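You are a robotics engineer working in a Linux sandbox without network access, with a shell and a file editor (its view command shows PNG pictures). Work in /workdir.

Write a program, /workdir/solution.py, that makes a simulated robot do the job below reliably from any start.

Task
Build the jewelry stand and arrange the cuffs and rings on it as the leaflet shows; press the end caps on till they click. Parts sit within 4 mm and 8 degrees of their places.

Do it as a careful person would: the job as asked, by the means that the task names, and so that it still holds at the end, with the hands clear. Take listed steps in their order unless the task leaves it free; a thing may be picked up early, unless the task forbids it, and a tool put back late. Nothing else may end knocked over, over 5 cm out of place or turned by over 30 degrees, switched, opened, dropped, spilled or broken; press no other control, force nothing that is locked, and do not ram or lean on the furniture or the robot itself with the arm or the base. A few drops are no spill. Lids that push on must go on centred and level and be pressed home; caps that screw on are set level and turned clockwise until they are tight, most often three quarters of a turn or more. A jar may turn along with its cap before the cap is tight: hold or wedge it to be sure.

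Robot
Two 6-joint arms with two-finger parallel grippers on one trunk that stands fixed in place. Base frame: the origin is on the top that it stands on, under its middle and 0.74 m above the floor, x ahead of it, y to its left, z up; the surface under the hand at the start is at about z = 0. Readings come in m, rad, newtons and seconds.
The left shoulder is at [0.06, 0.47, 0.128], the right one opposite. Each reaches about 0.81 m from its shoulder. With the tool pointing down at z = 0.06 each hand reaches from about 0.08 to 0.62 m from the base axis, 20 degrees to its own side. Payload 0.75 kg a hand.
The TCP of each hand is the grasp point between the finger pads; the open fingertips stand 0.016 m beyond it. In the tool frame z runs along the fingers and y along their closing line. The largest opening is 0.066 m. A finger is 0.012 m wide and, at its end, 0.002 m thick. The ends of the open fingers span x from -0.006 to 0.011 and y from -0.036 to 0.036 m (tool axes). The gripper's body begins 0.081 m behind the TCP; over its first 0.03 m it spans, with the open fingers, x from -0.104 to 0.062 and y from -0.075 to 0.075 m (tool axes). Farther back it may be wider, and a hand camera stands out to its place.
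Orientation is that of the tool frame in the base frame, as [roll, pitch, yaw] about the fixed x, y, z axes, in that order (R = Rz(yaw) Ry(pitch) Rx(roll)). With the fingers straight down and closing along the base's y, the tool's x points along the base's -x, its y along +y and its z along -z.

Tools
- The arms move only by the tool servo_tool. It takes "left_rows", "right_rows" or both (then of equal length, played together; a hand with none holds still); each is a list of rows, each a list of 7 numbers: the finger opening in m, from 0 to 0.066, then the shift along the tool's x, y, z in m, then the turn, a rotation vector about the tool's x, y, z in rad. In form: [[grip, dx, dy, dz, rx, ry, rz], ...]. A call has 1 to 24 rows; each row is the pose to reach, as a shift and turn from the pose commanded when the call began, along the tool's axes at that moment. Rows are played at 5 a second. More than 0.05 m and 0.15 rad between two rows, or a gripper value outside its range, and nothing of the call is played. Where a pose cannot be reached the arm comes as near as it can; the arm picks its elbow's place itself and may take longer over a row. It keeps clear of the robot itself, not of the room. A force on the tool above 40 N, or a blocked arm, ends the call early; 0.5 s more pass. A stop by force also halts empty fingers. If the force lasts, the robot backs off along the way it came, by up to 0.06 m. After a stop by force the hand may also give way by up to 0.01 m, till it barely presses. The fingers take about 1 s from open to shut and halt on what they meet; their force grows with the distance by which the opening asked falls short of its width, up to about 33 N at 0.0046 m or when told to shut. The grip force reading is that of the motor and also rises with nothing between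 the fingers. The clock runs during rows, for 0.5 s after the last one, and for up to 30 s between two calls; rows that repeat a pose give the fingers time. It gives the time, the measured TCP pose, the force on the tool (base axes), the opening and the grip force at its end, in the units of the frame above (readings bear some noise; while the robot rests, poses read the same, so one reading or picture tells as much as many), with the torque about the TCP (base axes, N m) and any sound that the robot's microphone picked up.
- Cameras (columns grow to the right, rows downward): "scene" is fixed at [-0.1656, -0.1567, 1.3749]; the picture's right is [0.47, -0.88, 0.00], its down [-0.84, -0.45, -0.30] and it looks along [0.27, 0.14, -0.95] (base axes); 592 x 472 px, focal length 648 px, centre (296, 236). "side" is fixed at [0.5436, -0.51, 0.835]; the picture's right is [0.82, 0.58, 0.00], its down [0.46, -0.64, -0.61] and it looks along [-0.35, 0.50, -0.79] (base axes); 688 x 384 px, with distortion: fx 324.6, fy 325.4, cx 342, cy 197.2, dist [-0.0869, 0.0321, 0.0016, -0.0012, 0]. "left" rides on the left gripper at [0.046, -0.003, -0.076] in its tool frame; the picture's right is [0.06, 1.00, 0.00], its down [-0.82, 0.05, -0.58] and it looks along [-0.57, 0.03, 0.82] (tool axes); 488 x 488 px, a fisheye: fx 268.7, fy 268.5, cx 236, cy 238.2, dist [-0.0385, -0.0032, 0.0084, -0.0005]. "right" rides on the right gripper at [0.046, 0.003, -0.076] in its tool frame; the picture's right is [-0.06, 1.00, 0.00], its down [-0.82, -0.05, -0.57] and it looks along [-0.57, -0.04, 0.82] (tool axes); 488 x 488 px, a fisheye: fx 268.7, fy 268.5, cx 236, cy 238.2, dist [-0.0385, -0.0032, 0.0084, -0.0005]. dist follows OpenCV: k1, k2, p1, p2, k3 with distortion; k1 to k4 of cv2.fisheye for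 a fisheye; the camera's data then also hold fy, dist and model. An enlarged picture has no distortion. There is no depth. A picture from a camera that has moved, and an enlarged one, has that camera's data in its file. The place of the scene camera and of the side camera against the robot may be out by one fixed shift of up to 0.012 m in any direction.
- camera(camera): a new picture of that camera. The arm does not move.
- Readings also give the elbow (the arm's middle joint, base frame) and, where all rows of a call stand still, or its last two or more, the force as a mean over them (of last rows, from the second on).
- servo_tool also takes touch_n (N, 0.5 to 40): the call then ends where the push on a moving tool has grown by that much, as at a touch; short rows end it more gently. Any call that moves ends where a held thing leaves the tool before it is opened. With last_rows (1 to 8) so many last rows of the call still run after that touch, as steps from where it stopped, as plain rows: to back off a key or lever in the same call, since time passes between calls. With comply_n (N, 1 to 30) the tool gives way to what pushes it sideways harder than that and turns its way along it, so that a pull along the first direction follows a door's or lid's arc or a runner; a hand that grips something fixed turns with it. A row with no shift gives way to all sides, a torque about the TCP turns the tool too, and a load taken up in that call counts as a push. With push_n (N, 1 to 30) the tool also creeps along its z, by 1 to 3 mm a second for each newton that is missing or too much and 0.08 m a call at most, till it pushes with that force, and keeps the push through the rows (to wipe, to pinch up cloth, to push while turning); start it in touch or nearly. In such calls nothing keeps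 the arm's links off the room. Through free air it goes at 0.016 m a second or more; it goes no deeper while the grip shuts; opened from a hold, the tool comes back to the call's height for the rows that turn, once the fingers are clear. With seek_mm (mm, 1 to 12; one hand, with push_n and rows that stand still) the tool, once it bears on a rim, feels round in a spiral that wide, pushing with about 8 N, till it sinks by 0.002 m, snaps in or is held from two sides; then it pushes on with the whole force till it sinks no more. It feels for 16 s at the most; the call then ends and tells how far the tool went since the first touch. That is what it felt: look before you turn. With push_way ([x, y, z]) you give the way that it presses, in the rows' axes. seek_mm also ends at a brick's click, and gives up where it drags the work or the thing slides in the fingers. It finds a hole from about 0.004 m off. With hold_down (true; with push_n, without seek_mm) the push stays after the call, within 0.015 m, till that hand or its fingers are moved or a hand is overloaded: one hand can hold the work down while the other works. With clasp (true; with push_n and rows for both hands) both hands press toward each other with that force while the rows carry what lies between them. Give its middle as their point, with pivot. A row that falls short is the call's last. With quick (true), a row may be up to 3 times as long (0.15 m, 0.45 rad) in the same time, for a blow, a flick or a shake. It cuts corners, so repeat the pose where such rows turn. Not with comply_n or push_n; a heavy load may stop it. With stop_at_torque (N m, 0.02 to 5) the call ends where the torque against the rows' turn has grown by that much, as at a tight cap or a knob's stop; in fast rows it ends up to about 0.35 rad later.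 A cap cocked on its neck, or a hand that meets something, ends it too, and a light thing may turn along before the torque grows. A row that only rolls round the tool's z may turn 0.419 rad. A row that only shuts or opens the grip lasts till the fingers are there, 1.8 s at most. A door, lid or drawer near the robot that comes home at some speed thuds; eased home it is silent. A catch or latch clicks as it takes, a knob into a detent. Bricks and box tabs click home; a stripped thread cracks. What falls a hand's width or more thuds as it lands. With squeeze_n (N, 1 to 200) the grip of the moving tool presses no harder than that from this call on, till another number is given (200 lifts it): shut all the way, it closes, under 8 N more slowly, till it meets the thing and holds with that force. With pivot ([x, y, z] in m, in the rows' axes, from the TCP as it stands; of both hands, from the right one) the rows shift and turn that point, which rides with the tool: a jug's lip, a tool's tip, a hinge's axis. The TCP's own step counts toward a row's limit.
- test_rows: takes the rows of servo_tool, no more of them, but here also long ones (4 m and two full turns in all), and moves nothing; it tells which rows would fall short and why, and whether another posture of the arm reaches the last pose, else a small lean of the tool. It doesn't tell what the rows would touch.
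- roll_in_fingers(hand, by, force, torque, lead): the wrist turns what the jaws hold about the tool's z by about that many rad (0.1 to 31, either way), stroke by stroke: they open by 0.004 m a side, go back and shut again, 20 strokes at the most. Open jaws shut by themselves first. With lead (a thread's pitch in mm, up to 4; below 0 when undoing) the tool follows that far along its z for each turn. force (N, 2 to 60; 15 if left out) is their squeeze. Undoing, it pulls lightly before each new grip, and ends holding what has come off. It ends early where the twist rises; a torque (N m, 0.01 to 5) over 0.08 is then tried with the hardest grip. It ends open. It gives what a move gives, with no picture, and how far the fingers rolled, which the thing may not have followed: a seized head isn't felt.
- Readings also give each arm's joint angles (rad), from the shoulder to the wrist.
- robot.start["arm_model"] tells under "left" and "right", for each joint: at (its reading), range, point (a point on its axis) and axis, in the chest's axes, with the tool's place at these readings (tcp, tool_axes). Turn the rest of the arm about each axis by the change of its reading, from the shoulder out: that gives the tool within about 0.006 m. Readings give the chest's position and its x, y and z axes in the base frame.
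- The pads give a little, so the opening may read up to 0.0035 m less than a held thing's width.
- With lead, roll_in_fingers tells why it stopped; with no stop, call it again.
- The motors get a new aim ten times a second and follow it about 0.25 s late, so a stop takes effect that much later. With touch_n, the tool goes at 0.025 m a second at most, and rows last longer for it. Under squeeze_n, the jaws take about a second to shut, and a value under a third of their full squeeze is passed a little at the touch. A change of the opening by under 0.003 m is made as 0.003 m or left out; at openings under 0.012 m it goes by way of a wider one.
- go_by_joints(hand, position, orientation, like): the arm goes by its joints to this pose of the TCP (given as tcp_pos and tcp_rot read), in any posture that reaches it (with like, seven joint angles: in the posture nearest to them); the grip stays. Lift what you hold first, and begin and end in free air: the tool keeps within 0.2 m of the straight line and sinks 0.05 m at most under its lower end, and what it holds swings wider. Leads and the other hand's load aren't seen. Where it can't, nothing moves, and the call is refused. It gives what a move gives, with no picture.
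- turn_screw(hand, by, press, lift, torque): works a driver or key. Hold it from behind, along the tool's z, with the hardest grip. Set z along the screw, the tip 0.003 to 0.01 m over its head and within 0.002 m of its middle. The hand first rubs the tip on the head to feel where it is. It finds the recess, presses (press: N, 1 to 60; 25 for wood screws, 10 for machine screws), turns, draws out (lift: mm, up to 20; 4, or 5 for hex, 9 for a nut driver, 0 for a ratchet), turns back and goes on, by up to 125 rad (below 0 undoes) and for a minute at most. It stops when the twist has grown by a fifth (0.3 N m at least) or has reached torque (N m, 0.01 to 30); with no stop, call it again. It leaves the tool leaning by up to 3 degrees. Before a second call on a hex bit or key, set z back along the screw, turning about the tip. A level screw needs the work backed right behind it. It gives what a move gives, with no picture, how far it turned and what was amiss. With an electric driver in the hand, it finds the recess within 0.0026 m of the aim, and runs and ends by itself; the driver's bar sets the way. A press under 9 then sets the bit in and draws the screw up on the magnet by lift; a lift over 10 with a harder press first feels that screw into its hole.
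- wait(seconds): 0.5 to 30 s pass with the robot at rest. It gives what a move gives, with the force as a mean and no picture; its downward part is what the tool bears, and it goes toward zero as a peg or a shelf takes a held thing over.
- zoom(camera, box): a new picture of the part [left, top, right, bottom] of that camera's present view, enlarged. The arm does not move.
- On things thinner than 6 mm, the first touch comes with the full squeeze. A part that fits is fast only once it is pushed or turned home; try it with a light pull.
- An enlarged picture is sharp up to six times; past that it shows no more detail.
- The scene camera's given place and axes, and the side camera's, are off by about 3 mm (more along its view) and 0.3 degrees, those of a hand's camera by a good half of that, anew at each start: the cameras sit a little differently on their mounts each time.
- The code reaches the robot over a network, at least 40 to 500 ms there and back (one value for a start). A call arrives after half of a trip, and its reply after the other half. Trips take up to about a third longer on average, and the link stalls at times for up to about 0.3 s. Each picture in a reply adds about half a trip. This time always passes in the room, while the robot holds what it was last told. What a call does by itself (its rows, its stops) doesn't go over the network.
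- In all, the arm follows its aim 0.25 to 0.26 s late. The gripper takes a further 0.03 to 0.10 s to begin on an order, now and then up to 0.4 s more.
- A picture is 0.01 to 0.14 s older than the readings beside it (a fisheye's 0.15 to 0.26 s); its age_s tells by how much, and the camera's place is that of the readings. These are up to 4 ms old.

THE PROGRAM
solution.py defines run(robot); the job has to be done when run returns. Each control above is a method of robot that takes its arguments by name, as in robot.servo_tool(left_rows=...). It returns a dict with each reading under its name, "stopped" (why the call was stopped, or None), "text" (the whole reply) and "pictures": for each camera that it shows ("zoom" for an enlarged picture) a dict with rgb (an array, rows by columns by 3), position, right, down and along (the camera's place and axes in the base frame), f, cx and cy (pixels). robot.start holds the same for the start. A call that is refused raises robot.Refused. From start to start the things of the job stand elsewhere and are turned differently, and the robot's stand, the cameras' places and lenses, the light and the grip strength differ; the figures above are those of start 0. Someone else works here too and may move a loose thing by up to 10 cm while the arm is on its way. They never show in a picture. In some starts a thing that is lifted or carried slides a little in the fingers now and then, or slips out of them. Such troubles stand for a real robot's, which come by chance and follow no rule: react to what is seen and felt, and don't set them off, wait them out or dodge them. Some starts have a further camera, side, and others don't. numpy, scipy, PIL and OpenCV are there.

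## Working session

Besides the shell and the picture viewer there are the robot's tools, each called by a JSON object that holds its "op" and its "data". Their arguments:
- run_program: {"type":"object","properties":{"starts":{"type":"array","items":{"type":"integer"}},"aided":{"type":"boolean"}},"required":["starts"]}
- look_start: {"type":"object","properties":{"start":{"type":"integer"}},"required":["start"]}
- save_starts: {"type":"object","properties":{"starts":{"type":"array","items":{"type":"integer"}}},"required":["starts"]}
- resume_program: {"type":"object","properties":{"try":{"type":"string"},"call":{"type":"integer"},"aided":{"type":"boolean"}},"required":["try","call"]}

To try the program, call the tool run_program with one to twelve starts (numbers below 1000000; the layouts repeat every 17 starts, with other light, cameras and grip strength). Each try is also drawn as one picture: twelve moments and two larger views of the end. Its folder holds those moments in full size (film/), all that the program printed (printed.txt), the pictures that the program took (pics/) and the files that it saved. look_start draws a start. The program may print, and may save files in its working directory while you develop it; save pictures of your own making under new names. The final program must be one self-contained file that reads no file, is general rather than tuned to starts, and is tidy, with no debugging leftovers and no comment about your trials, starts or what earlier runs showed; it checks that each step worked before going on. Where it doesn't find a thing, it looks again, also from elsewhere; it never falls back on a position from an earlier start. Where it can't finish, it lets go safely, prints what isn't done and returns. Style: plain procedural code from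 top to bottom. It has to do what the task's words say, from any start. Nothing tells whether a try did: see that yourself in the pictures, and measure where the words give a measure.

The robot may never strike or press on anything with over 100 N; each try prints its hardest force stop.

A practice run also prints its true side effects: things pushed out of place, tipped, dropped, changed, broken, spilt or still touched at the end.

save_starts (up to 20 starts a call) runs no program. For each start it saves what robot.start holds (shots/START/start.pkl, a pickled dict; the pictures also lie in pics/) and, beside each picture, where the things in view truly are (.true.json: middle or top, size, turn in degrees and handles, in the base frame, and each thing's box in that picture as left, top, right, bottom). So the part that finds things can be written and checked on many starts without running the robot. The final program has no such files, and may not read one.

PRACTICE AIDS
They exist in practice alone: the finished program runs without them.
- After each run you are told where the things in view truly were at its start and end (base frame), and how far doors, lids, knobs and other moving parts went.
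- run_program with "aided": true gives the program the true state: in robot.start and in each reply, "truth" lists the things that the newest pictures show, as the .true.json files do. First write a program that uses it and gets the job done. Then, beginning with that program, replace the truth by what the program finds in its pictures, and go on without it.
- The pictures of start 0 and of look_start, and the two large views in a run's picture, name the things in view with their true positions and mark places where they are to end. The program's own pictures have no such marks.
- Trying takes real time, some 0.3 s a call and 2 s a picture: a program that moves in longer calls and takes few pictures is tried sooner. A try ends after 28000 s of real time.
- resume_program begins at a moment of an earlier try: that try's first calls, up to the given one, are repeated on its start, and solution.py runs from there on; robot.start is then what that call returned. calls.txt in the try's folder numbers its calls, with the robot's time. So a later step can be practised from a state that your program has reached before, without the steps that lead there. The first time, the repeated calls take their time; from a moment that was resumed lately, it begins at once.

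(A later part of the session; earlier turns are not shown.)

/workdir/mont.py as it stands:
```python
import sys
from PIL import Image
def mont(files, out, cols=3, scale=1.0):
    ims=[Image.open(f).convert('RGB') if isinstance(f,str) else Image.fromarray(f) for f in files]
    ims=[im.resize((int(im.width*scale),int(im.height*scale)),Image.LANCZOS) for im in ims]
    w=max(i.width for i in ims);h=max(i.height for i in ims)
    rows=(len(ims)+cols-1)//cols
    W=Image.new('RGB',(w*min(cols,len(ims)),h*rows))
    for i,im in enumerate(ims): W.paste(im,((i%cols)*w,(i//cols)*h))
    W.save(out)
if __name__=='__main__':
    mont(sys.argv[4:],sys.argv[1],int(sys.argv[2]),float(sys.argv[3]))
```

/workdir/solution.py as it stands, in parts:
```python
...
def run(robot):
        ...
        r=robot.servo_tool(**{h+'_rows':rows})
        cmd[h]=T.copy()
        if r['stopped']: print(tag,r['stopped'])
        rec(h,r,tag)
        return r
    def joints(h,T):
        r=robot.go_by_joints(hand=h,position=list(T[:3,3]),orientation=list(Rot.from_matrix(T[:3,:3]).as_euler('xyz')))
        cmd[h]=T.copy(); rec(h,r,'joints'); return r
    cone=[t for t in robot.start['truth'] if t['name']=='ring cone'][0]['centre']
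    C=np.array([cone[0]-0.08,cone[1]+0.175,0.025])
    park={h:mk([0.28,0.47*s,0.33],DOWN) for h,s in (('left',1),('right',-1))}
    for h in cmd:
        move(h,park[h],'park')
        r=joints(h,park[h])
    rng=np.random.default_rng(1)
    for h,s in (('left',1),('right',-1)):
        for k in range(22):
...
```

View /workdir/v/m.png

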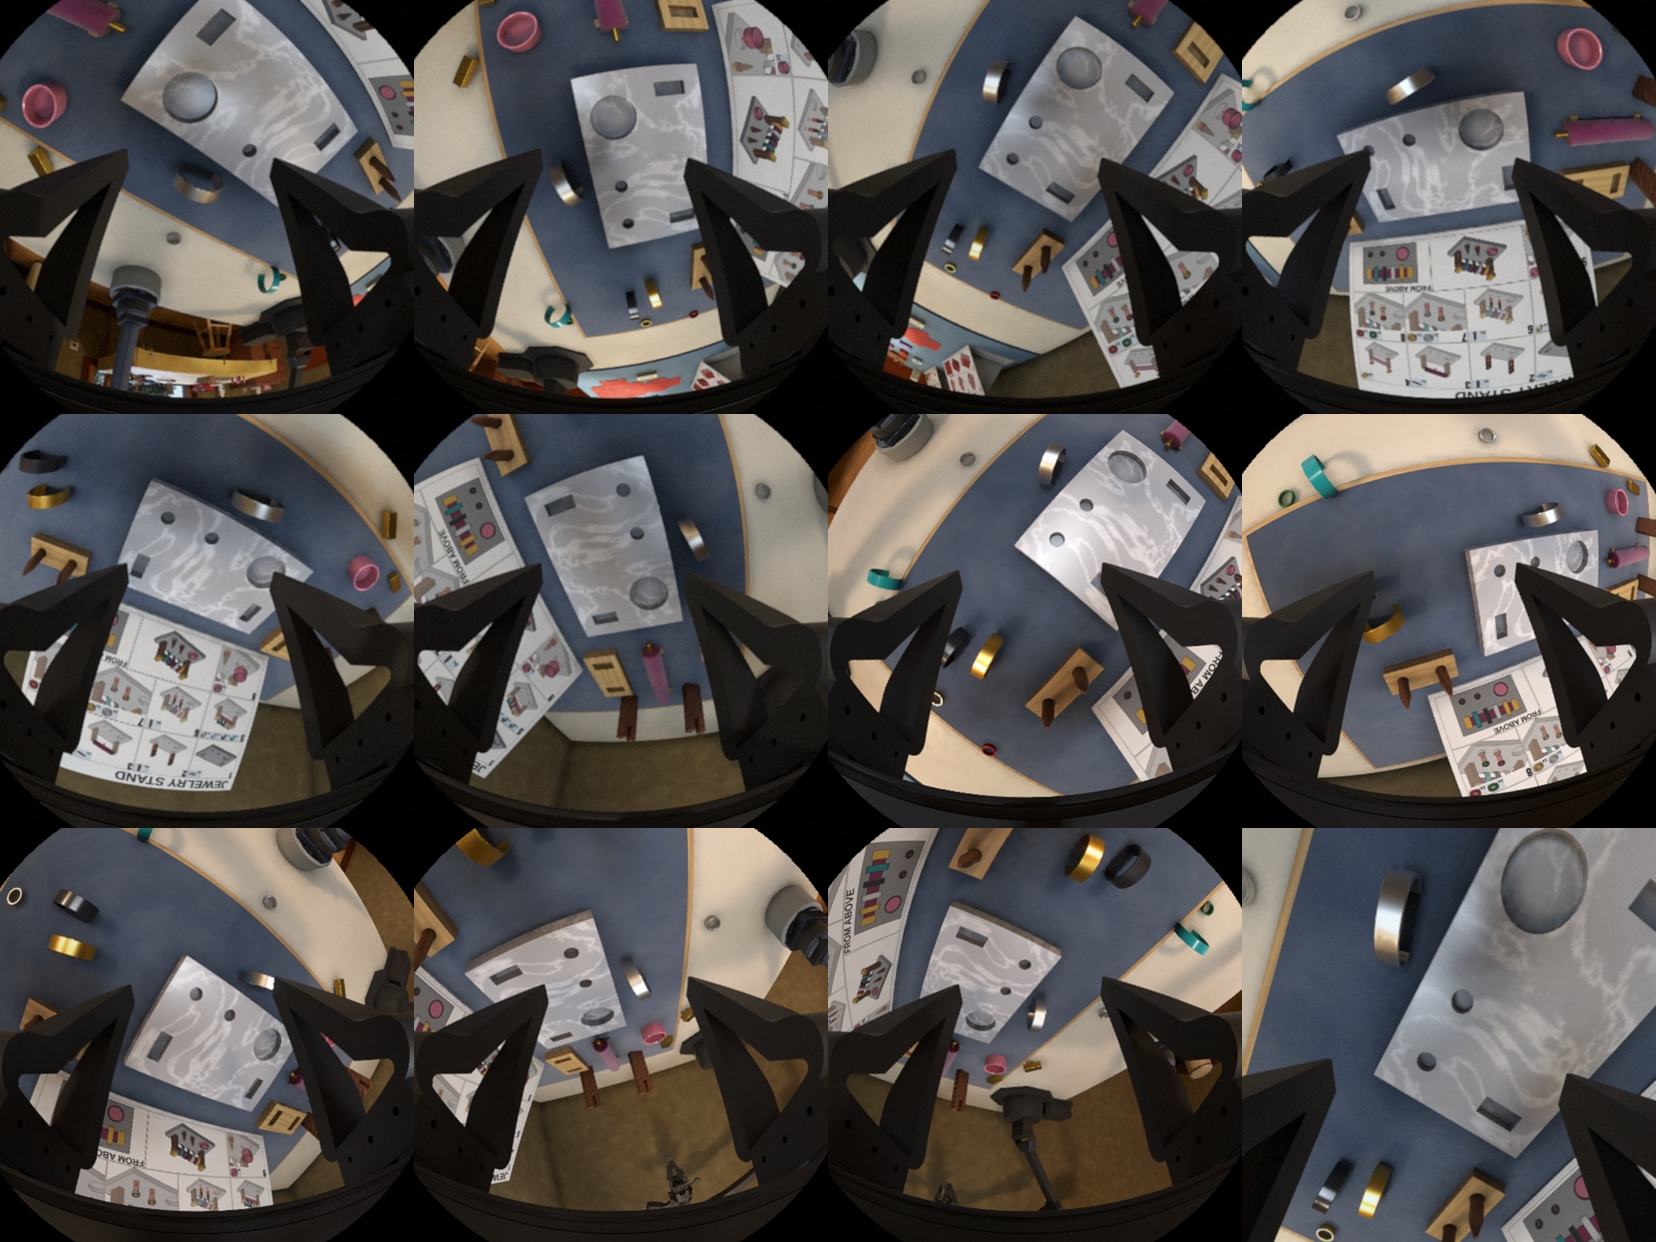

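```bash
cd /workdir; cat > kin0.py <<'EOF'
import numpy as np
from scipy.spatial.transform import Rotation as Rot
def mk(p,R):
    T=np.eye(4);T[:3,:3]=R;T[:3,3]=p;return T
def pose(r,h):
    return mk(r[h+'_tcp_pos'], Rot.from_euler('xyz',r[h+'_tcp_rot']).as_matrix())
IDX=[0,1,3,4,5,6]
def arm(start,h):
    m=start['arm_model'][h]; c=np.array(start['chest position'])
    ax=np.array(m['axis'])[IDX]; ax/=np.linalg.norm(ax,axis=1)[:,None]
    U,_,V=np.linalg.svd(np.array(m['tool_axes']).T)
    return dict(q0=np.array(m['at'])[IDX],ax=ax,pt=np.array(m['point'])[IDX]+c,T=mk(np.array(m['tcp'])+c,U@V))
def fk(A,q,full=False):
    T=np.eye(4);ax=[];pt=[]
    for i in range(6):
        ax.append(T[:3,:3]@A['ax'][i]);pt.append(T[:3,:3]@A['pt'][i]+T[:3,3])
        R=Rot.from_rotvec(A['ax'][i]*(q[i]-A['q0'][i])).as_matrix()
        T=T@mk(A['pt'][i]-R@A['pt'][i],R)
    T=T@A['T']
    if not full: return T
    ax=np.array(ax);pt=np.array(pt)
    return T,np.vstack([np.cross(ax,T[:3,3]-pt).T,ax.T]),ax,pt
def diff(T,T0):
    return np.r_[T[:3,3]-T0[:3,3],Rot.from_matrix(T[:3,:3]@T0[:3,:3].T).as_rotvec()]
def ik(A,T,q):
    q=np.array(q,float)
    for i in range(8):
        T0,J,_,_=fk(A,q,True); q+=np.linalg.solve(J,diff(T,T0))
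    return q
EOF
python3 - <<'EOF'
import pickle
from kin0 import *
np.set_printoptions(precision=1,suppress=True,linewidth=200)
d=pickle.load(open('runs/005_start0/data.pkl','rb'))
A={h:arm(d['start'],h) for h in ('left','right')}
prev=None
for e in d['log']:
    h=e['h'];r=e['r']
    if h!='left' and e['tag'] not in('park','joints'): continue
    q=np.array(r[h+'_joint angles'])[IDX]
    T=pose(r,h); qm=ik(A[h],T,q); qc=ik(A[h],e['cmd'],q)
    if e['tag'] in('step1',): continue
    print(e['tag'],'err',diff(T,e['cmd'])*1e3,'qerr',(qm-qc)*1e3,'dq',(qm-prev)*1e3 if prev is not None else '', np.array(r[h+'_contact_force']))
    prev=qm
EOF
```

```text
park err [ -1.1   0.5  -5.9 -13.6  16.    1.7] qerr [-14.5   0.1  20.9  14.2  -4.9  -8.1] dq  [-0.1  1.2 -1.4]
joints err [-1.3  0.5 -4.8 -1.6 15.   0.4] qerr [-3.7 -0.  17.1  1.6 -2.  -2.7] dq [ 10.8  -0.1  -3.9 -12.6   2.8   5.4] [-0.8  0.1 -2.4]
park err [-0.8 -2.6 -6.  12.6 18.  -5.7] qerr [-23.    2.3  19.6  13.   -3.7 -13.1] dq [-18.4   2.3   2.8  11.4  -1.9  -9.5] [-0.6 -0.7 -2. ]
joints err [-1.  -0.3 -5.6  1.6 19.  -3.6] qerr [-2.8  2.6 17.9  1.7 -1.5  1.3] dq [ 20.2   0.3  -1.7 -11.3   2.2  14.4] [-1.7 -0.9 -2.3]
view err [ 0.4  4.9 -7.8 20.3 15.9 15.4] qerr [-7.5  7.9 14.5 -0.4  3.4  7.9] dq [  882.4   725.4  -318.     -3.   -401.6 -1706.3] [-1.9  3.  -0.7]
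view err [ -3.9   1.3  -8.9  20.3  15.2 -10.9] qerr [ 5.3  7.7 18.  -4.   0.5 -5.6] dq [ -83.9  242.5 -304.2  192.4  157.6   90.8] [-3.5  3.4 -1.2]
view err [-0.3  3.1 -9.2 15.1 12.3 -0.1] qerr [ -3.6   1.4  30.9   1.1 -13.3  -2.1] dq [ 162.6   20.4  -95.4 -305.6  172.7  333.1] [-2.3  3.1 -1.8]
view err [  0.8   0.6 -18.   32.4  22.5  -7.7] qerr [-1.8 33.2  4.7 -0.4  1.5 -9.5] dq [  -0.3  -45.3   96.5  113.3 -230.6  202.8] [ 3.9 -3.2  1.2]
view err [  1.6  -0.4 -13.7  27.8  17.5   0.4] qerr [-2.7 26.4  7.3  0.1 -1.4 -2. ] dq [  59.7 -140.8   78.2 -240.3  171.5  220. ] [ 3.2 -3.7 -0.2]
view err [  0.7  12.2 -13.7  36.7   2.1 -21.6] qerr [   -4.9 -2081.8  4243.    136.  -2121.9   223.8] dq [  25.8  424.  -754.9  119.   398.9  173. ] [-0.5  2.6 -0.9]
view err [ -2.3  11.3  -8.5  10.6  -5.6 -30.5] qerr [ -7.  -33.4  77.5 -11.1 -39.6 -37. ] dq [-157.  -561.5 1001.6  110.8 -651.5   84.6] [-2.3  1.7 -1.1]
view err [ -0.7  13.8  -9.1  20.6  -2.6 -27.3] qerr [ -1.9 -52.3 126.  -11.6 -62.2  -4.2] dq [ 330.9  302.  -269.3 -410.   220.6  498. ] [-1.7  4.2 -1. ]
view err [ -4.6  11.8 -16.2  51.  -25.3 -42.3] qerr [  15.6  100.5 -163.1  -49.4   91.3  -29.4] dq [-272.1  291.2 -747.6  478.5  460.7  -35.1] [-1.4  1.6 -0.1]
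view err [ -4.4  15.2 -13.2  28.1 -35.9 -40.9] qerr [  9.5 -77.5 172.9 -45.7 -91.6 -35.4] dq [  66.5 -411.4  705.4 -102.4 -552.2  218.8] [-2.5  3.1 -1.1]
view err [ -1.   12.4 -13.4  21.8 -38.1 -47.7] qerr [  9.5 -42.6 112.7 -53.  -72.1 -39.3] dq [-28.1  -0.4 166.   50.8  66.6 165. ] [ 0.2 -1.1  1.3]
view err [  1.6   9.9 -15.2  37.  -26.5 -40.4] qerr [ -2.1   1.9  36.4 -43.  -19.9 -47.7] dq [-341.5 -252.4  353.3  394.1 -351.2 -224.5] [ 2.3 -2.5  0.3]
view err [ -2.8  15.4 -14.2  33.1 -31.5 -33.9] qerr [  6.4 -49.4 121.9 -44.6 -62.3 -27.7] dq [ 358.2   88.2 -265.5 -443.5  201.6  630.4] [-2.3  1.5 -1.7]
view err [ -1.2  12.6 -16.9  42.  -29.4 -35.7] qerr [  4.8 -22.8  83.4 -40.5 -41.5 -26.2] dq [  35.3 -253.9  343.8  -50.5 -341.6  237.5] [ 1.6 -1.8  1.1]
view err [ -6.4  14.1 -15.6  37.3 -29.  -42.3] qerr [  7.5 -34.1  92.8 -35.6 -41.  -40. ] dq [-120.7  151.7 -110.8  252.7  -33.9    5.6] [-1.8  2.1 -1.1]
view err [ -2.4  14.4 -14.1  34.3 -37.  -37. ] qerr [  8.3 -55.  134.3 -50.  -72.1 -31.4] dq [  68.2  181.5 -364.5 -207.3  424.1  305.5] [-2.1  2.8 -2.4]
view err [ -4.8  12.6 -15.3  28.2 -36.9 -41.1] qerr [ 13208.6  29604.2 -59977.3 -13020.9  23735.5  11440.7] dq [ 207.   357.1 -565.3 -214.2  269.3  319.8] [ 0.4  2.3 -1. ]
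view err [ -1.3  13.2 -21.5  41.5 -27.1 -39. ] qerr [ -0.   -7.9  70.7 -38.5 -32.4 -49.3] dq [-318.8 -452.1  917.1  653.6 -655.1 -155.2] [ 2.1 -1.9  1.2]
view err [ -4.2  16.2 -18.4  35.8 -29.1 -37.9] qerr [   9.5 -137.1  317.9  -42.5 -162.   -33.9] dq [ 254.5  430.9 -755.2 -431.8  464.5  546.1] [-2.1  5.6 -2.1]
view err [ -2.1  11.8 -23.6  50.5 -26.8 -41.7] qerr [  9.8 -29.8 128.9 -41.3 -68.8 -18.7] dq [  46.  -295.5  433.5 -198.4 -291.   251.6] [ 2.7 -3.9  1.3]
view err [ -5.6   8.1 -27.5  54.5 -23.  -44.5] qerr [  20.2 -493.6 1079.4  -19.  -551.4   29.2] dq [-100.   459.5 -827.    66.2  628.3    4.7] [ 2.8 -3.7  0.7]
view err [ -5.8  13.8 -14.8  35.4 -37.2 -52. ] qerr [ 17.1 -44.7 120.3 -50.5 -65.1 -30.2] dq [ -32.8 -498.7  947.6  123.9 -565.5  224.3] [-2.   3.1 -2.1]
home err [ -5.2  12.  -13.4  35.9 -33.8 -41. ] qerr [ 14.2 -44.2 119.3 -48.4 -65.3 -23.5] dq [  -64.8   135.1  -164.2     2.2    29.6 -1455.3] [-2.9  3.4 -1.4]
step0 err [ -5.7  11.8 -13.7  35.9 -33.8 -41. ] qerr [ 15.2 -45.  121.8 -48.4 -67.  -22.6] dq [-1.4  3.  -4.  -0.   0.9 -1.5] [-2.   2.9 -1.5]
step0 err [ -5.1  11.9 -13.6  35.9 -33.8 -41. ] qerr [ 14.  -44.4 120.7 -48.4 -66.6 -23.9] dq [-3.6  4.4 -7.7 -0.   3.1 -3.8] [-2.6  3.4 -1.3]
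step0 err [ -4.2  12.  -13.7  33.9 -33.7 -41. ] qerr [ 11.9 -44.4 121.1 -47.3 -68.9 -26.3] dq [-4.6  3.9 -6.2  1.2  0.5 -4.7] [-2.7  3.1 -0.1]
step0 err [ -5.4  11.5 -13.   33.9 -33.7 -41. ] qerr [ 14.4 -46.2 121.8 -47.3 -67.8 -24. ] dq [ 0.1  2.2 -6.   0.   3.8 -0.1] [-2.8  2.8 -2. ]
step0 err [ -4.4  11.4 -12.6  35.9 -33.8 -42. ] qerr [ 13.2 -42.8 114.9 -48.5 -63.  -26.3] dq [ -3.5   7.4 -13.6  -1.2   7.6  -4.7] [-2.3  2.9 -1.1]
step0 err [ -4.9  11.2 -13.2  35.9 -33.8 -42. ] qerr [ 14.2 -43.6 118.5 -48.5 -65.8 -25.3] dq [-1.4  3.2 -3.3 -0.   0.1 -1.4] [-2.4  3.7 -0.9]
step0 err [ -5.4  11.  -13.8  35.9 -33.8 -42. ] qerr [ 15.2 -44.5 122.1 -48.5 -68.6 -24.4] dq [-1.4  3.2 -3.4 -0.   0.1 -1.4] [-2.1  3.5 -1.4]
step0 err [ -5.4  11.2 -13.1  35.9 -33.8 -42. ] qerr [ 14.9 -45.8 122.1 -48.5 -67.4 -24.9] dq [-2.7  2.8 -7.  -0.   4.1 -2.9] [-3.1  3.7 -0.9]
step0 err [ -3.6  11.1 -13.1  33.9 -33.7 -41. ] qerr [ 11.7 -41.9 115.4 -47.3 -66.2 -27.2] dq [-0.9 -0.2  0.3  1.2 -1.7  0.1] [0.1 0.2 0.3]
step0 err [ -2.   11.1 -13.2  33.9 -33.7 -41. ] qerr [  9.1 -37.6 108.4 -47.3 -63.5 -29.7] dq [-0.2  0.3 -0.1 -0.  -0.2 -0.2] [-0.3 -0.5  0.4]
step0 err [ -0.3  11.2 -13.7  32.9 -35.7 -41. ] qerr [  6.7 -35.  105.6 -48.3 -65.3 -31.9] dq [-0.1 -1.4  4.1 -1.  -4.7  0.2] [ 1.5 -2.8  0.6]
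step0 err [  0.7  11.7 -16.6  35.9 -31.8 -41. ] qerr [  4.  -29.2 105.4 -47.  -66.1 -34.4] dq [-0.3  1.8  6.6  1.3 -3.6 -0.1] [ 2.1 -3.1  0.8]
step0 err [  2.   12.  -17.   38.  -31.8 -40. ] qerr [  2.1 -25.3 100.2 -48.2 -63.1 -35.2] dq [ 0.5 -0.   1.4 -1.2  0.2  1.6] [ 2.6 -2.   2.1]
step0 err [  2.3  13.5 -19.8  43.  -28.8 -38. ] qerr [  0.1 -23.6 106.8 -48.8 -65.4 -34.7] dq [ 0.5 -2.2 13.2 -0.6 -5.   2.9] [ 2.7 -3.3  0.1]
step0 err [  2.   12.9 -21.   45.1 -26.9 -38. ] qerr [  1.2 -19.3 103.5 -48.4 -63.5 -33.6] dq [ 3.5  0.4  3.3  0.4 -0.8  3.5] [ 2.9 -3.4  1. ]
step0 err [  2.9  13.4 -21.9  45.1 -25.9 -38. ] qerr [ -1.1 -17.8 103.8 -47.6 -64.8 -35.8] dq [ 0.1 -2.3  6.8  0.8 -3.9  0.2] [ 3.7 -4.   0.4]
step0 err [  1.9  13.5 -22.3  47.1 -24.9 -38. ] qerr [  0.6 -18.2 105.9 -47.9 -64.  -33.9] dq [ 4.1 -4.2  8.4 -0.3 -1.8  4.3] [ 2.7 -4.7  0.1]
step0 err [  2.3  13.3 -21.5  47.1 -25.9 -36. ] qerr [  0.5 -16.9 101.1 -48.6 -60.9 -31.9] dq [ 2.3 -2.5  1.6 -0.7  0.6  4.4] [ 3.7 -4.6  1.4]
step0 err [  1.2  13.  -21.5  47.1 -25.9 -38. ] qerr [  2.7 -18.2 103.2 -48.6 -61.6 -31.6] dq [ 4.7 -5.   8.4  0.1 -3.2  2.8] [ 1.7 -3.8  0.7]
step0 err [  1.7  13.  -22.3  47.1 -25.9 -38. ] qerr [  1.9 -16.5 103.  -48.5 -63.  -32.2] dq [ 1.7 -2.   5.9  0.  -3.9  1.8] [ 3.5 -2.6  1.2]
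step0 err [  1.9  13.3 -21.7  45.1 -25.9 -38. ] qerr [  0.7 -18.2 103.7 -47.3 -63.6 -33.3] dq [ 1.3 -5.4  6.9  1.2 -3.1  1.3] [ 2.2 -4.5  1.3]
step0 err [  2.2  13.4 -21.3  45.1 -25.9 -38. ] qerr [  0.2 -17.7 101.6 -47.3 -61.8 -33.9] dq [ 1.9 -3.1  3.9  0.  -0.7  1.9] [ 3.2 -3.7 -1.1]
step0 err [  2.4  13.7 -21.9  47.1 -24.9 -38. ] qerr [ -0.3 -16.  100.7 -47.6 -60.4 -34.3] dq [ 2.  -1.9  5.2 -0.3 -1.   2.1] [ 2.7 -4.   1. ]
step0 err [  1.9  13.5 -21.4  47.1 -24.9 -38. ] qerr [  0.8 -16.4  99.6 -47.5 -58.7 -33.1] dq [ 3.6 -3.9  4.8  0.1 -0.7  3.6] [ 3.2 -3.   1.2]
step0 err [  0.2  13.1 -21.2  45.1 -26.9 -38. ] qerr [  4.2 -21.4 107.2 -48.  -64.1 -29.5] dq [ 1.  -1.4  1.6 -0.4 -3.   1.1] [ 0.3 -1.  -0.1]
step0 err [ -1.4  13.1 -21.1  45.1 -26.9 -38. ] qerr [  6.9 -25.2 113.3 -48.  -66.3 -26.9] dq [ 0.2 -0.3  0.1  0.   0.2  0.2] [ 0.6 -1.6 -0.7]
step0 err [ -2.9  13.1 -20.9  45.1 -26.9 -38. ] qerr [  9.3 -28.9 118.8 -48.  -68.1 -24.5] dq [ 0.  -0.1 -0.5  0.   0.6 -0. ] [ 0.   0.6 -1. ]
step0 err [ -4.2  13.  -19.8  45.1 -26.9 -39. ] qerr [ 11.6 -32.3 120.8 -48.  -66.8 -23.4] dq [-0.2  0.3 -4.2 -0.   3.8 -1.4] [-1.2  1.7 -1.1]
step0 err [ -5.1  11.9 -17.9  41.  -28.9 -41. ] qerr [ 14.  -35.3 119.4 -47.3 -66.9 -23.3] dq [-0.1  0.7 -7.6  0.7  2.4 -2.3] [-1.8  2.4 -1.8]
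step0 err [ -5.1  12.2 -17.3  38.  -30.8 -41. ] qerr [ 13.5 -39.8 124.9 -47.2 -71.6 -23.8] dq [-2.9 -0.7 -0.8  0.1 -2.2 -2.9] [-3.3  3.  -1.1]
step0 err [ -5.9  12.  -15.9  37.9 -31.8 -41. ] qerr [ 15.3 -42.3 124.4 -48.  -69.3 -22.1] dq [-0.6  1.3 -6.8 -0.8  4.9 -0.8] [-3.   3.  -1.3]
step0 err [ -5.8  12.3 -14.5  35.9 -31.8 -41. ] qerr [ 14.3 -45.2 124.7 -46.8 -68.4 -23.5] dq [-3.5  0.9 -6.1  1.2  3.5 -3.8] [-3.8  3.5 -1.3]
step2 err [ -4.1  10.  -23.9  47.1 -24.  -41. ] qerr [ 14.1 -20.2 114.7 -46.9 -69.8 -23.5] dq [ -0.2  25.  -15.1  -0.1   3.7  -0. ] [ 0.8 -2.5 -0.4]
step2 err [ -4.2  10.3 -25.   48.1 -24.  -41. ] qerr [ 14.1 -21.  119.7 -47.5 -73.2 -23.5] dq [ 0.1 -0.7 -0.1 -0.6  1.6  0.1] [ 0.9 -2.1 -0.8]
step2 err [ -4.6  11.4 -25.7  54.2 -20.1 -41.1] qerr [ 13.7 -20.2 120.7 -47.8 -68.  -24.2] dq [-0.4  1.  -4.1 -0.3 10.4 -0.8] [ 0.  -0.1 -1.2]
step2 err [ -4.9  11.6 -25.5  54.2 -19.1 -39.1] qerr [ 13.6 -21.6 122.6 -47.  -67.6 -22.6] dq [-0.1 -1.4 -3.4  0.9  5.5  1.6] [ 0.4  0.6 -0.8]
step2 err [ -5.1  12.  -26.1  55.2 -19.1 -39.1] qerr [ 13.8 -23.2 127.3 -47.5 -69.9 -22.6] dq [ 0.1 -1.4 -0.6 -0.6  2.8  0. ] [-0.6 -0.3 -1.4]
step2 err [ -4.5  11.5 -24.5  54.2 -20.1 -39.1] qerr [ 13.4 -22.4 120.5 -47.7 -65.4 -23.4] dq [ -0.3   1.  -12.1  -0.2   9.7  -0.8] [ 0.  -0.3 -1.1]
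step2 err [ -4.4  11.6 -25.1  54.2 -19.1 -40.1] qerr [ 12.8 -22.6 122.7 -47.  -67.  -25.2] dq [-0.6  0.1 -3.2  0.8  3.6 -1.8] [-0.1 -0.5 -1.2]
step2 err [ -4.7  11.7 -25.9  54.2 -19.1 -40.1] qerr [ 13.2 -24.1 127.9 -47.  -70.6 -24.9] dq [ 0.4 -1.2 -0.3  0.   1.5  0.3] [-0.2 -0.2 -0.2]
step2 err [ -4.5  11.5 -23.8  54.2 -20.1 -40.1] qerr [ 13.4 -23.3 119.6 -47.8 -63.7 -24.7] dq [ 0.2  0.5 -2.8 -0.8  1.8  0.2] [ 1.4 -0.7 -0.7]
step2 err [ -3.8  11.  -21.9  48.1 -24.  -40. ] qerr [ 12.7 -25.7 117.2 -47.5 -66.1 -25.2] dq [-0.7 -2.7  3.   0.3 -7.6 -0.5] [ 1.4 -2.8  0.4]
step2 err [ -3.4  10.2 -20.6  45.1 -24.9 -39. ] qerr [ 12.5 -24.3 110.3 -46.5 -63.6 -24.4] dq [-0.2  1.3 -1.5  1.  -2.7  0.8] [ 1.2 -3.7  0.1]
step2 err [ -3.2   9.9 -19.9  43.1 -26.9 -40. ] qerr [ 12.7 -24.7 108.8 -46.9 -64.4 -25. ] dq [ 0.2 -0.7  3.7 -0.4 -5.9 -0.6] [ 2.2 -3.7  1.2]
step2 err [ -2.9   9.8 -18.7  41.  -28.8 -40. ] qerr [ 12.5 -25.8 106.5 -47.3 -63.9 -25. ] dq [-0.2 -1.2  3.  -0.4 -4.6 -0. ] [ 0.9 -3.2  0.7]
step2 err [ -3.   10.4 -19.4  41.  -28.8 -40. ] qerr [ 12.  -27.3 111.4 -47.4 -67.3 -25.1] dq [-0.5 -1.7 10.1 -0.  -8.5 -0.1] [ 3.  -3.4  1.2]
step2 err [ -2.7  10.1 -17.9  40.  -28.8 -40. ] qerr [ 11.6 -26.2 104.5 -46.8 -62.3 -25.6] dq [-0.4  1.  -1.8  0.6 -0.1 -0.5] [ 1.8 -4.6  1.3]
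step2 err [ -2.7  10.2 -17.6  38.  -30.8 -40. ] qerr [ 11.6 -28.4 107.2 -47.2 -65.6 -25.2] dq [ 0.1 -2.3  7.8 -0.4 -8.3  0.4] [ 1.5 -1.9  1. ]
step2 err [ -2.5  10.1 -16.4  38.  -30.8 -40. ] qerr [ 11.4 -27.6 101.8 -47.2 -61.  -25.4] dq [-0.2  0.9 -0.5 -0.  -0.4 -0.2] [ 2.3 -3.   0.5]
step2 err [ -2.8  10.6 -17.   38.  -30.8 -40. ] qerr [ 11.3 -29.3 106.6 -47.2 -64.2 -25. ] dq [-0.1 -1.7  9.8 -0.  -8.1  0.3] [ 1.7 -3.4  0.2]
step2 err [ -2.7  10.4 -16.2  38.  -30.8 -40. ] qerr [ 11.4 -28.2 102.2 -47.2 -60.8 -24.9] dq [ 0.1  1.1  0.5 -0.  -1.6  0.1] [ 0.4 -1.7  0.9]
step2 err [ -2.5  10.  -15.1  35.  -32.7 -39. ] qerr [ 11.5 -29.2 100.2 -47.1 -61.3 -23.7] dq [ 0.  -0.9  2.9  0.2 -5.5  1.2] [ 0.2 -2.5  0.7]
step2 err [ -2.1   9.7 -14.5  32.9 -33.7 -39. ] qerr [ 11.  -28.9  97.6 -46.7 -61.3 -24.1] dq [-0.5  0.5  2.2  0.4 -4.9 -0.4] [ 1.4 -0.4  0.7]
step2 err [ -2.7  10.7 -15.6  36.  -31.7 -39. ] qerr [ 10.9 -29.8 102.9 -46.9 -62.1 -23.7] dq [-0.1 -0.8 10.  -0.2 -5.6  0.3] [ 1.2 -2.7  1.3]
step2 err [ -2.3  10.7 -15.1  34.9 -33.7 -40. ] qerr [ 10.7 -30.3 102.2 -47.9 -62.9 -24.7] dq [-0.3 -0.3  3.9 -1.1 -5.6 -0.9] [ 1.3 -2.7  1.3]
step2 err [ -2.4  10.8 -14.7  34.9 -33.7 -40. ] qerr [ 10.7 -30.6 101.4 -48.  -61.7 -24.4] dq [ 0.1 -0.1  3.8 -0.  -3.7  0.2] [ 1.4 -1.8  1.1]
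step2 err [ -2.6  11.4 -16.5  38.  -30.8 -40. ] qerr [ 10.1 -29.4 105.3 -47.3 -62.7 -25.2] dq [-0.6  1.  -0.7  0.6  3.8 -0.7] [-1.6  0.6 -0.6]
step2 err [ -2.8  11.7 -17.9  38.  -30.8 -40. ] qerr [ 10.1 -30.7 112.1 -47.3 -68.3 -25.2] dq [-0.  -1.5  2.1 -0.  -0.6  0. ] [ 0.7 -0.1 -0.2]
step2 err [ -3.2  12.2 -18.6  41.1 -26.8 -39. ] qerr [  9.6 -29.5 112.5 -45.9 -65.  -25.1] dq [-0.5  1.  -4.3  1.5  8.1  0.1] [-1.6  2.4 -1. ]
step2 err [ -3.5  12.7 -19.8  45.1 -24.9 -39. ] qerr [  9.9 -28.4 114.6 -46.6 -63.9 -24.9] dq [ 0.2  1.1 -2.7 -0.8  6.   0.1] [-1.1  2.  -1.6]
step2 err [ -3.1  12.5 -20.1  43.1 -24.9 -40.1] qerr [  9.  -28.5 115.8 -45.5 -66.6 -27.1] dq [-0.9 -0.2 -3.7  1.2  2.2 -2.2] [-1.3  1.9 -2.4]
step2 err [ -3.4  12.9 -21.   46.1 -23.9 -40. ] qerr [  9.4 -28.3 118.5 -46.4 -66.5 -26.7] dq [ 0.4  0.2 -2.2 -1.   5.1  0.4] [-0.3  2.1 -2.1]
step2 err [ -3.6  12.8 -20.1  46.1 -24.9 -40. ] qerr [ 10.2 -29.7 117.9 -47.2 -65.  -26.2] dq [ 0.8 -1.5 -5.5 -0.8  6.5  0.5] [-1.7  1.1 -0.9]
step2 err [ -3.1  12.7 -20.5  45.1 -25.9 -40. ] qerr [  9.5 -29.8 119.3 -47.4 -67.8 -26.9] dq [-0.6 -0.  -3.6 -0.2  2.2 -0.7] [-1.4  1.8 -2. ]
wait err [ -3.1  12.5 -19.9  45.1 -25.9 -38. ] qerr [  9.7 -29.3 116.4 -47.4 -65.3 -24.9] dq [ 0.2  0.5 -2.9  0.1  2.5  2.1] [-2.4  1.2 -1.3]
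wait err [ -2.9  12.4 -19.5  43.1 -26.8 -38. ] qerr [  9.4 -30.4 116.9 -47.  -66.9 -25.2] dq [-0.4 -1.1  0.5  0.4 -1.6 -0.4] [-0.4  1.2 -0.8]
wait err [ -2.8  12.3 -19.1  43.1 -26.8 -38. ] qerr [  9.3 -29.9 114.8 -47.  -65.3 -25.4] dq [-0.1  0.4 -2.   0.   1.6 -0.1] [ 0.   1.3 -1. ]
up err [ -3.8  11.4 -28.   54.1 -24.1 -40. ] qerr [  15.4  -59.3  194.4  -49.2 -100.7  -33.7] dq [  91.6  -86.6 -163.    -2.1  264.3   77.4] [ 0.4  0.1 -1.8]
park err [  7.8   9.1  -9.8  15.1 -23.3 -38.4] qerr [-27.6  -0.7  35.3 -14.7 -58.7 -70.3] dq [-1089.4  -828.3   683.3    33.7    87.  -1083.3] [-0.4 -0.3 -1.9]
park err [  -8.  -148.8 -279.2  512.2   42.6    7.2] qerr [-841.1  538.8  504.1  309.3 -606.6 -995.2] dq [-812.6  539.5  469.   324.  -548.2 -923.9] [-1.6  1.9 -0.5]
```

```bash
cd /workdir; cat > rect.py <<'EOF'
import numpy as np, cv2, pickle, glob
def proj(c,P):
    d=np.asarray(P)-c['position']
    z=d@c['along']
    return np.stack([c['f']*(d@c['right'])/z+c['cx'],c['f']*(d@c['down'])/z+c['cy']],-1)
def rect(c,x0,x1,y0,y1,z,res):
    X,Y=np.meshgrid(np.arange(x1,x0,-res),np.arange(y1,y0,-res),indexing='ij')
    u=proj(c,np.stack([X,Y,0*X+z],-1)).astype(np.float32)-0.5
    return cv2.remap(c['rgb'],u[...,0],u[...,1],cv2.INTER_CUBIC)
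def load(s): return pickle.load(open(glob.glob(f'runs/00[34]_start{s}/data.pkl')[0],'rb'))
def grid(im,x1,y1,res,step):
    im=im.copy()
    for i in range(0,im.shape[0]):
        if abs((x1-i*res)/step-round((x1-i*res)/step))<res/step/2: im[i,::4]=(255,255,0); cv2.putText(im,'%.0f'%((x1-i*res)*1e3),(0,i),0,0.4,(0,255,0))
    for i in range(0,im.shape[1]):
        if abs((y1-i*res)/step-round((y1-i*res)/step))<res/step/2: im[::4,i]=(255,255,0); cv2.putText(im,'%.0f'%((y1-i*res)*1e3),(i,12),0,0.4,(0,255,0))
    return im
EOF
python3 - <<'EOF'
from rect import *
from mont import mont
d=load(15)
ims=[rect(c,-0.0,0.8,-0.5,0.6,0.009,0.0007) for c in [d['scene']]+d['tiles']]
o=ims[0]
for i in ims[1:]:
    m=cv2.erode((i.sum(2)>0).astype(np.uint8),np.ones((5,5)))>0; o[m]=i[m]
mont([grid(o,0.8,0.6,0.0007,0.05)],'v/m.png',1)
EOF
```

```text
(no output)
```

View /workdir/v/m.png

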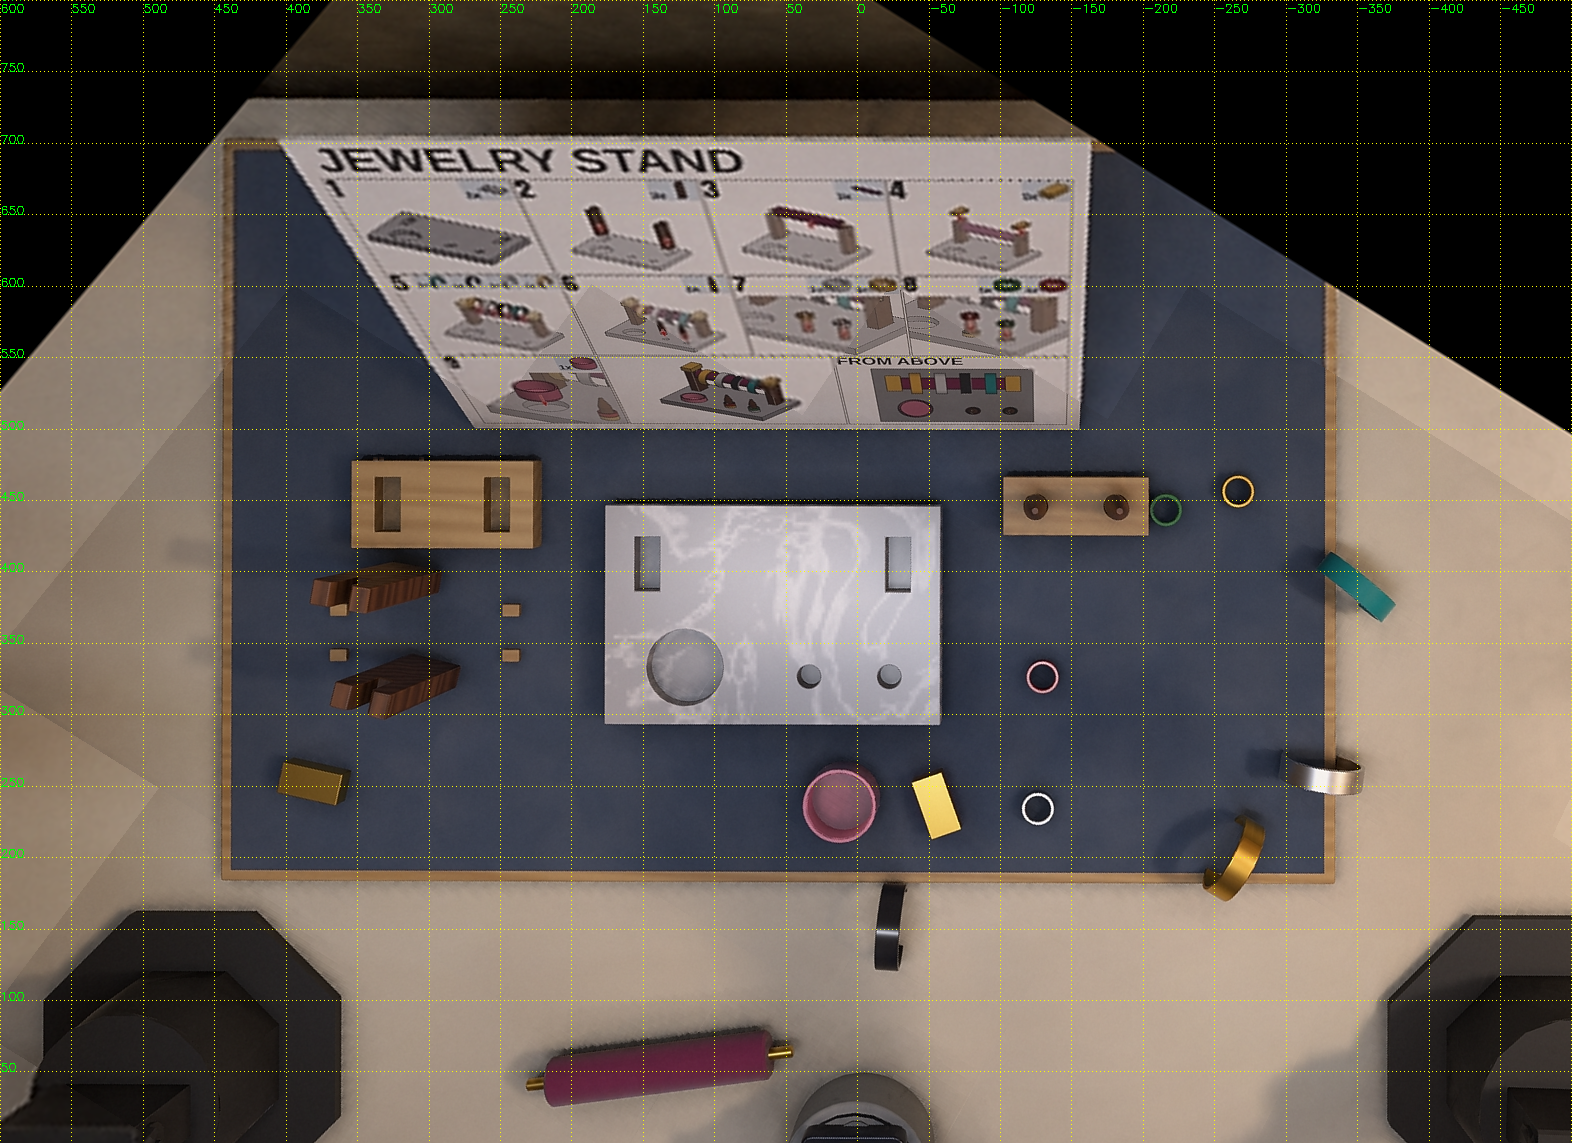

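```bash
cd /workdir; cat > geo0.py <<'EOF'
import numpy as np, cv2
from scipy.spatial.transform import Rotation as Rot
from kin0 import *
def view(p):
    R=np.column_stack([p['right'],p['down'],p['along']]); U,_,V=np.linalg.svd(R)
    img=np.sqrt(p['rgb'].astype(np.float32)+10)
    return dict(T=mk(p['position'],U@V),f=np.array([p['f'],p.get('fy',p['f'])]),c=np.array([p['cx'],p['cy']])-0.5,k=p['dist'] if p.get('model')=='fisheye' else None,img=cv2.GaussianBlur(img,(0,0),0.7),rgb=p['rgb'])
def project(v,X):
    d=(X-v['T'][:3,3])@v['T'][:3,:3]
    if v['k'] is None: return d[...,:2]/np.maximum(d[...,2:],1e-3)*v['f']+v['c']
    r=np.hypot(d[...,0],d[...,1])+1e-12; t=np.arctan2(r,d[...,2]); s=t*t;k=v['k']
    return d[...,:2]*(t*(1+s*(k[0]+s*(k[1]+s*(k[2]+s*k[3]))))/r)[...,None]*v['f']+v['c']
def loop(pts,step):
    pts=np.array(pts,float);P=[];D=[]
    for a,b in zip(pts,np.roll(pts,-1,0)):
        n=max(1,round(np.linalg.norm(b-a)/step)); t=(np.arange(n)+.5)/n
        P.append(a+t[:,None]*(b-a)); D.append(np.tile((b-a)/np.linalg.norm(b-a),(n,1)))
    return np.vstack(P),np.vstack(D)
def rectl(cx,cy,sx,sy,z,n):
    c=np.array([[-1,-1],[1,-1],[1,1],[-1,1]])*[sx/2,sy/2]+[cx,cy]
    P=[];D=[]
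    for a,b in zip(c,np.roll(c,-1,0)):
        t=(np.arange(n)+1)/(n+1)
        P.append(a+t[:,None]*(b-a)); D.append(np.tile((b-a)/np.linalg.norm(b-a),(n,1)))
    P=np.vstack(P);D=np.vstack(D)
    return np.c_[P,np.full(len(P),z)],np.c_[D,np.zeros(len(P))]
def circ(cx,cy,d,z,n):
    t=np.arange(n)*2*np.pi/n
    return np.c_[cx+d/2*np.cos(t),cy+d/2*np.sin(t),np.full(n,z)],np.c_[-np.sin(t),np.cos(t),np.zeros(n)]
def profiles(v,P,D,R):
    u=project(v,P); t=project(v,P+1e-4*D)-u; t/=np.linalg.norm(t,axis=1)[:,None]+1e-12
    n=np.c_[-t[:,1],t[:,0]]
    s=np.arange(-R-1,R+2)
    c=0
    for o in(-1.5,0,1.5):
        m=(u[:,None]+s[None,:,None]*n[:,None]+o*t[:,None]).astype(np.float32)
        c=c+cv2.remap(v['img'],m[...,0],m[...,1],cv2.INTER_LINEAR,borderMode=cv2.BORDER_REPLICATE)/3
    e=np.linalg.norm(c[:,2:]-c[:,:-2],axis=2)
    h,w=v['img'].shape[:2]
    ok=(u[:,0]>3)&(u[:,0]<w-4)&(u[:,1]>3)&(u[:,1]<h-4)
    if v['k'] is not None: ok&=np.linalg.norm(u-v['c'],axis=1)<255
    return u,n,e,c,ok
def peaks(e,pred,sig):
    R=(e.shape[1]-1)//2
    a,b,c=e[:,:-2],e[:,1:-1],e[:,2:]
    pk=(b>a)&(b>=c)
    s=np.arange(-R+1,R)+np.where(pk,0.5*(a-c)/np.minimum(a-2*b+c,-1e-9),0)
    w=pk*b**2/(b**2+0.8**2)*np.exp(-0.5*((s-pred[:,None])/sig)**2)
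    i=w.argmax(1);r=np.arange(len(e))
    return s[r,i],w[r,i]
def grad(v,P,n):
    u=project(v,P)
    return np.stack([((project(v,P+1e-5*d)-u)*n).sum(1)/1e-5 for d in np.eye(3)],1)
def twist(d,pivot):
    R=Rot.from_rotvec(d[3:]).as_matrix()
    return mk(pivot+d[:3]-R@pivot,R)
rng=np.random.default_rng(0)
def locate(v,P,D,sp,sr,mask=None,Rs=(30,12,5,4)):
    """moves camera so that the fixed edges fit"""
    v=dict(v); 
    for R in Rs:
        u,n,e,c,ok=profiles(v,P,D,R)
        if mask is not None: ok&=mask(v,u)
        piv=v['T'][:3,3]
        g=grad(v,P,n); J=np.c_[g,np.cross(P-piv,g)][ok]; e=e[ok]
        d=np.zeros(6); L=np.diag(1/np.array([sp]*3+[sr]*3)**2)
        if R>10:
            E=e**2/(e**2+1.0); E=cv2.GaussianBlur(E,(0,1),R/15)
            C=np.linalg.inv(L+J.T@J/len(J)/(R/2.5)**2*4); best=d
            for it in range(8):
                S=best+rng.multivariate_normal(np.zeros(6),C,1500); S[0]=best
                o=np.clip(np.rint(S@J.T).astype(int)+R,0,2*R)
                sc=E[np.arange(len(J)),o].sum(1); top=S[np.argsort(-sc)[:40]]; best=top[0]; C=0.3*C+0.9*np.cov(top.T)
            d=best
        for sig in (2,1.5,1,0.8):
            s,w=peaks(e,J@d,sig)
            d=np.linalg.solve(J.T@(J*w[:,None])+L*0.1,J.T@(w*s))
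        v['T']=np.linalg.inv(twist(d,piv))@v['T']
    v['q']=w.mean(); v['n']=len(w); v['rms']=np.sqrt((w*(s-J@d)**2).sum()/w.sum())
    return v
def draw(v,P,col=(0,255,0),im=None,k=1):
    im=cv2.resize(v['rgb'],None,fx=k,fy=k,interpolation=cv2.INTER_CUBIC) if im is None else im
    for u in (project(v,P)+.5)*k-.5:
        if np.all(np.abs(u)<5000): cv2.circle(im,tuple(np.rint(u*16).astype(int).tolist()),8,col,-1,cv2.LINE_AA,4)
    return im
EOF
cat > ba.py <<'EOF'
from geo0 import *
from rect import load
from mont import mont
import pickle,json
np.set_printoptions(precision=2,suppress=True,linewidth=200)
par=dict(px=150,py=230,pz=27,sx=35,sy=86,sw=37.6,st=17.6,dx=-37,dy=60,dd=52,hx=-42,h1=-25,h2=-80,hd=16.5,mx=75,my=0,msx=508,msy=768,
 ux=80,uy=235,usx=60,usy=125,uz=27,u1=197.5,u2=272.5,cx=80,cy=-202.5,csx=40,csy=100,cz=27)
def model(p):
    p={k:v*1e-3 for k,v in p.items()}; z=p['pz']
    L=[rectl(0,0,p['px'],p['py'],z,30),rectl(p['sx'],p['sy'],p['sw'],p['st'],z,5),rectl(p['sx'],-p['sy'],p['sw'],p['st'],z,5),circ(p['dx'],p['dy'],p['dd'],z,30),circ(p['hx'],p['h1'],p['hd'],z,14),circ(p['hx'],p['h2'],p['hd'],z,14),
     rectl(p['mx'],p['my'],p['msx'],p['msy'],0.009,50),rectl(p['ux'],p['uy'],p['usx'],p['usy'],p['uz'],12),rectl(p['ux'],p['u1'],p['sw'],p['st'],p['uz'],4),rectl(p['ux'],p['u2'],p['sw'],p['st'],p['uz'],4),rectl(p['cx'],p['cy'],p['csx'],p['csy'],p['cz'],10)]
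    return np.vstack([l[0] for l in L]),np.vstack([l[1] for l in L])
def origin(T):
    c=[t for t in T if t['name']=='ring cone'][0]['centre']; return np.array([c[0]-0.08,c[1]+0.175,0])
if __name__=='__main__':
    groups=[]
    for s in range(17):
        d=load(s); O=origin(d['truth'])
        vs=[view(p) for p in d['tiles']+[d['plate']] if p is not None]
        for v in vs: v['T'][:3,3]-=O
        P,D=model(par)
        v0=view(d['scene']); v0['T'][:3,3]-=O
        v1=locate(v0,P,D,0.008,0.002,Rs=(14,6,4))
        groups.append([v1['T'],vs,v0['T']])
    keys=list(par)
    for it in range(7):
        P,D=model(par); dP=[(model({**par,k:par[k]+0.01})[0]-P)/0.01 for k in keys]
        n_=len(keys); H=np.zeros((n_+6*17,)*2); b=np.zeros(len(H)); res=[]
        for gi,(T,vs,T0) in enumerate(groups):
            idx=np.r_[np.arange(n_),n_+6*gi+np.arange(6)]
            for v in vs:
                v['T']=T
                u,n,e,c,ok=profiles(v,P,D,10); g=grad(v,P,n)
                s,w=peaks(e,np.zeros(len(e)),[4,3,2,1.5,1,1,1][it]); w=w*ok
                J=np.c_[np.stack([(g*x).sum(1) for x in dP],1),g,np.cross(P-T[:3,3],g)]
                H[np.ix_(idx,idx)]+=J.T@(J*w[:,None]); b[idx]+=J.T@(w*s); res.append((w,s))
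            L=np.diag(1/np.array([0.008]*3+[0.004]*3)**2); ii=idx[-6:]
            H[np.ix_(ii,ii)]+=L; b[ii]+=L@diff(T,T0)
        H+=np.eye(len(H))*1e-3
        for k in ('py',): H[keys.index(k),keys.index(k)]+=1e6
        x=np.linalg.solve(H,b)
        for i,k in enumerate(keys): par[k]+=x[i]
        for gi,g in enumerate(groups): g[0]=np.linalg.inv(twist(x[n_+6*gi:n_+6*gi+6],g[0][:3,3]))@g[0]
        w=np.concatenate([r[0] for r in res]);s=np.concatenate([r[1] for r in res])
        print(it,np.sqrt((w*s*s).sum()/w.sum()),w.sum())
    print({k:round(float(v),2) for k,v in par.items()})
    for g in groups: print(diff(g[0],g[2])*1e3)
    pickle.dump((par,[g[0] for g in groups]),open('ba.pkl','wb'))
    P,D=model(par)
    mont([draw(v,P) for v in groups[15][1][4:]+groups[0][1][-1:]],'v/m.png',3)
EOF
python3 ba.py
```

```text
0 2.190732449587009 13346.175837082654
1 1.400496109111123 14602.984596381253
2 0.8661465883909912 14920.088888736616
3 0.5514708319706451 15532.277037105301
4 0.28716185970095076 16050.6351503722
5 0.2345607394568253 16580.48128520185
6 0.1964391998625727 16763.93175406446
{'px': 149.95, 'py': 230.0, 'pz': 29.29, 'sx': 34.96, 'sy': 85.99, 'sw': 37.64, 'st': 17.62, 'dx': -36.09, 'dy': 59.95, 'dd': 52.64, 'hx': -42.05, 'h1': -25.02, 'h2': -80.02, 'hd': 16.25, 'mx': 72.54, 'my': 0.13, 'msx': 509.23, 'msy': 764.26, 'ux': 74.99, 'uy': 227.5, 'usx': 60.0, 'usy': 124.96, 'uz': 27.4, 'u1': 189.95, 'u2': 264.99, 'cx': 74.96, 'cy': -201.67, 'csx': 39.95, 'csy': 95.4, 'cz': 27.42}
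[-1.78  1.64 -6.44  2.7   3.71 -1.63]
[-0.73 -0.3  -3.44 -0.73  0.84  1.5 ]
[-3.55 -7.74 -3.   -1.12 -1.33  4.77]
[-5.06 -5.24  1.08  4.72 -3.39 -7.59]
[-3.24 -4.29 -1.77 -3.87 -2.44  4.06]
[-2.1  -4.   -4.67  5.43  1.43  0.7 ]
[ -8.39  -8.   -10.95  -1.23   3.57  -0.3 ]
[-1.42 -0.61 -9.7   6.87 -0.72  3.52]
[-12.    -0.82  -4.82  -0.47  -2.52   2.61]
[ 0.52 -7.52 -1.28  2.38  0.33 -0.1 ]
[-3.29 -1.39 -3.34 -3.48 -2.03 -8.26]
[-8.08 -2.58 -6.09 -1.42  2.07  2.05]
[-3.9  -4.2  -1.71  0.87  0.4  -4.48]
[-4.94 -3.77  0.18 -2.16 -1.44  3.45]
[-9.5  -3.31 -3.17 -3.29  1.89  2.12]
[-4.16 -1.83 -1.29  1.73 -1.94  2.58]
[ -7.7  -11.14  -5.92   2.12  -2.75   2.74]
```

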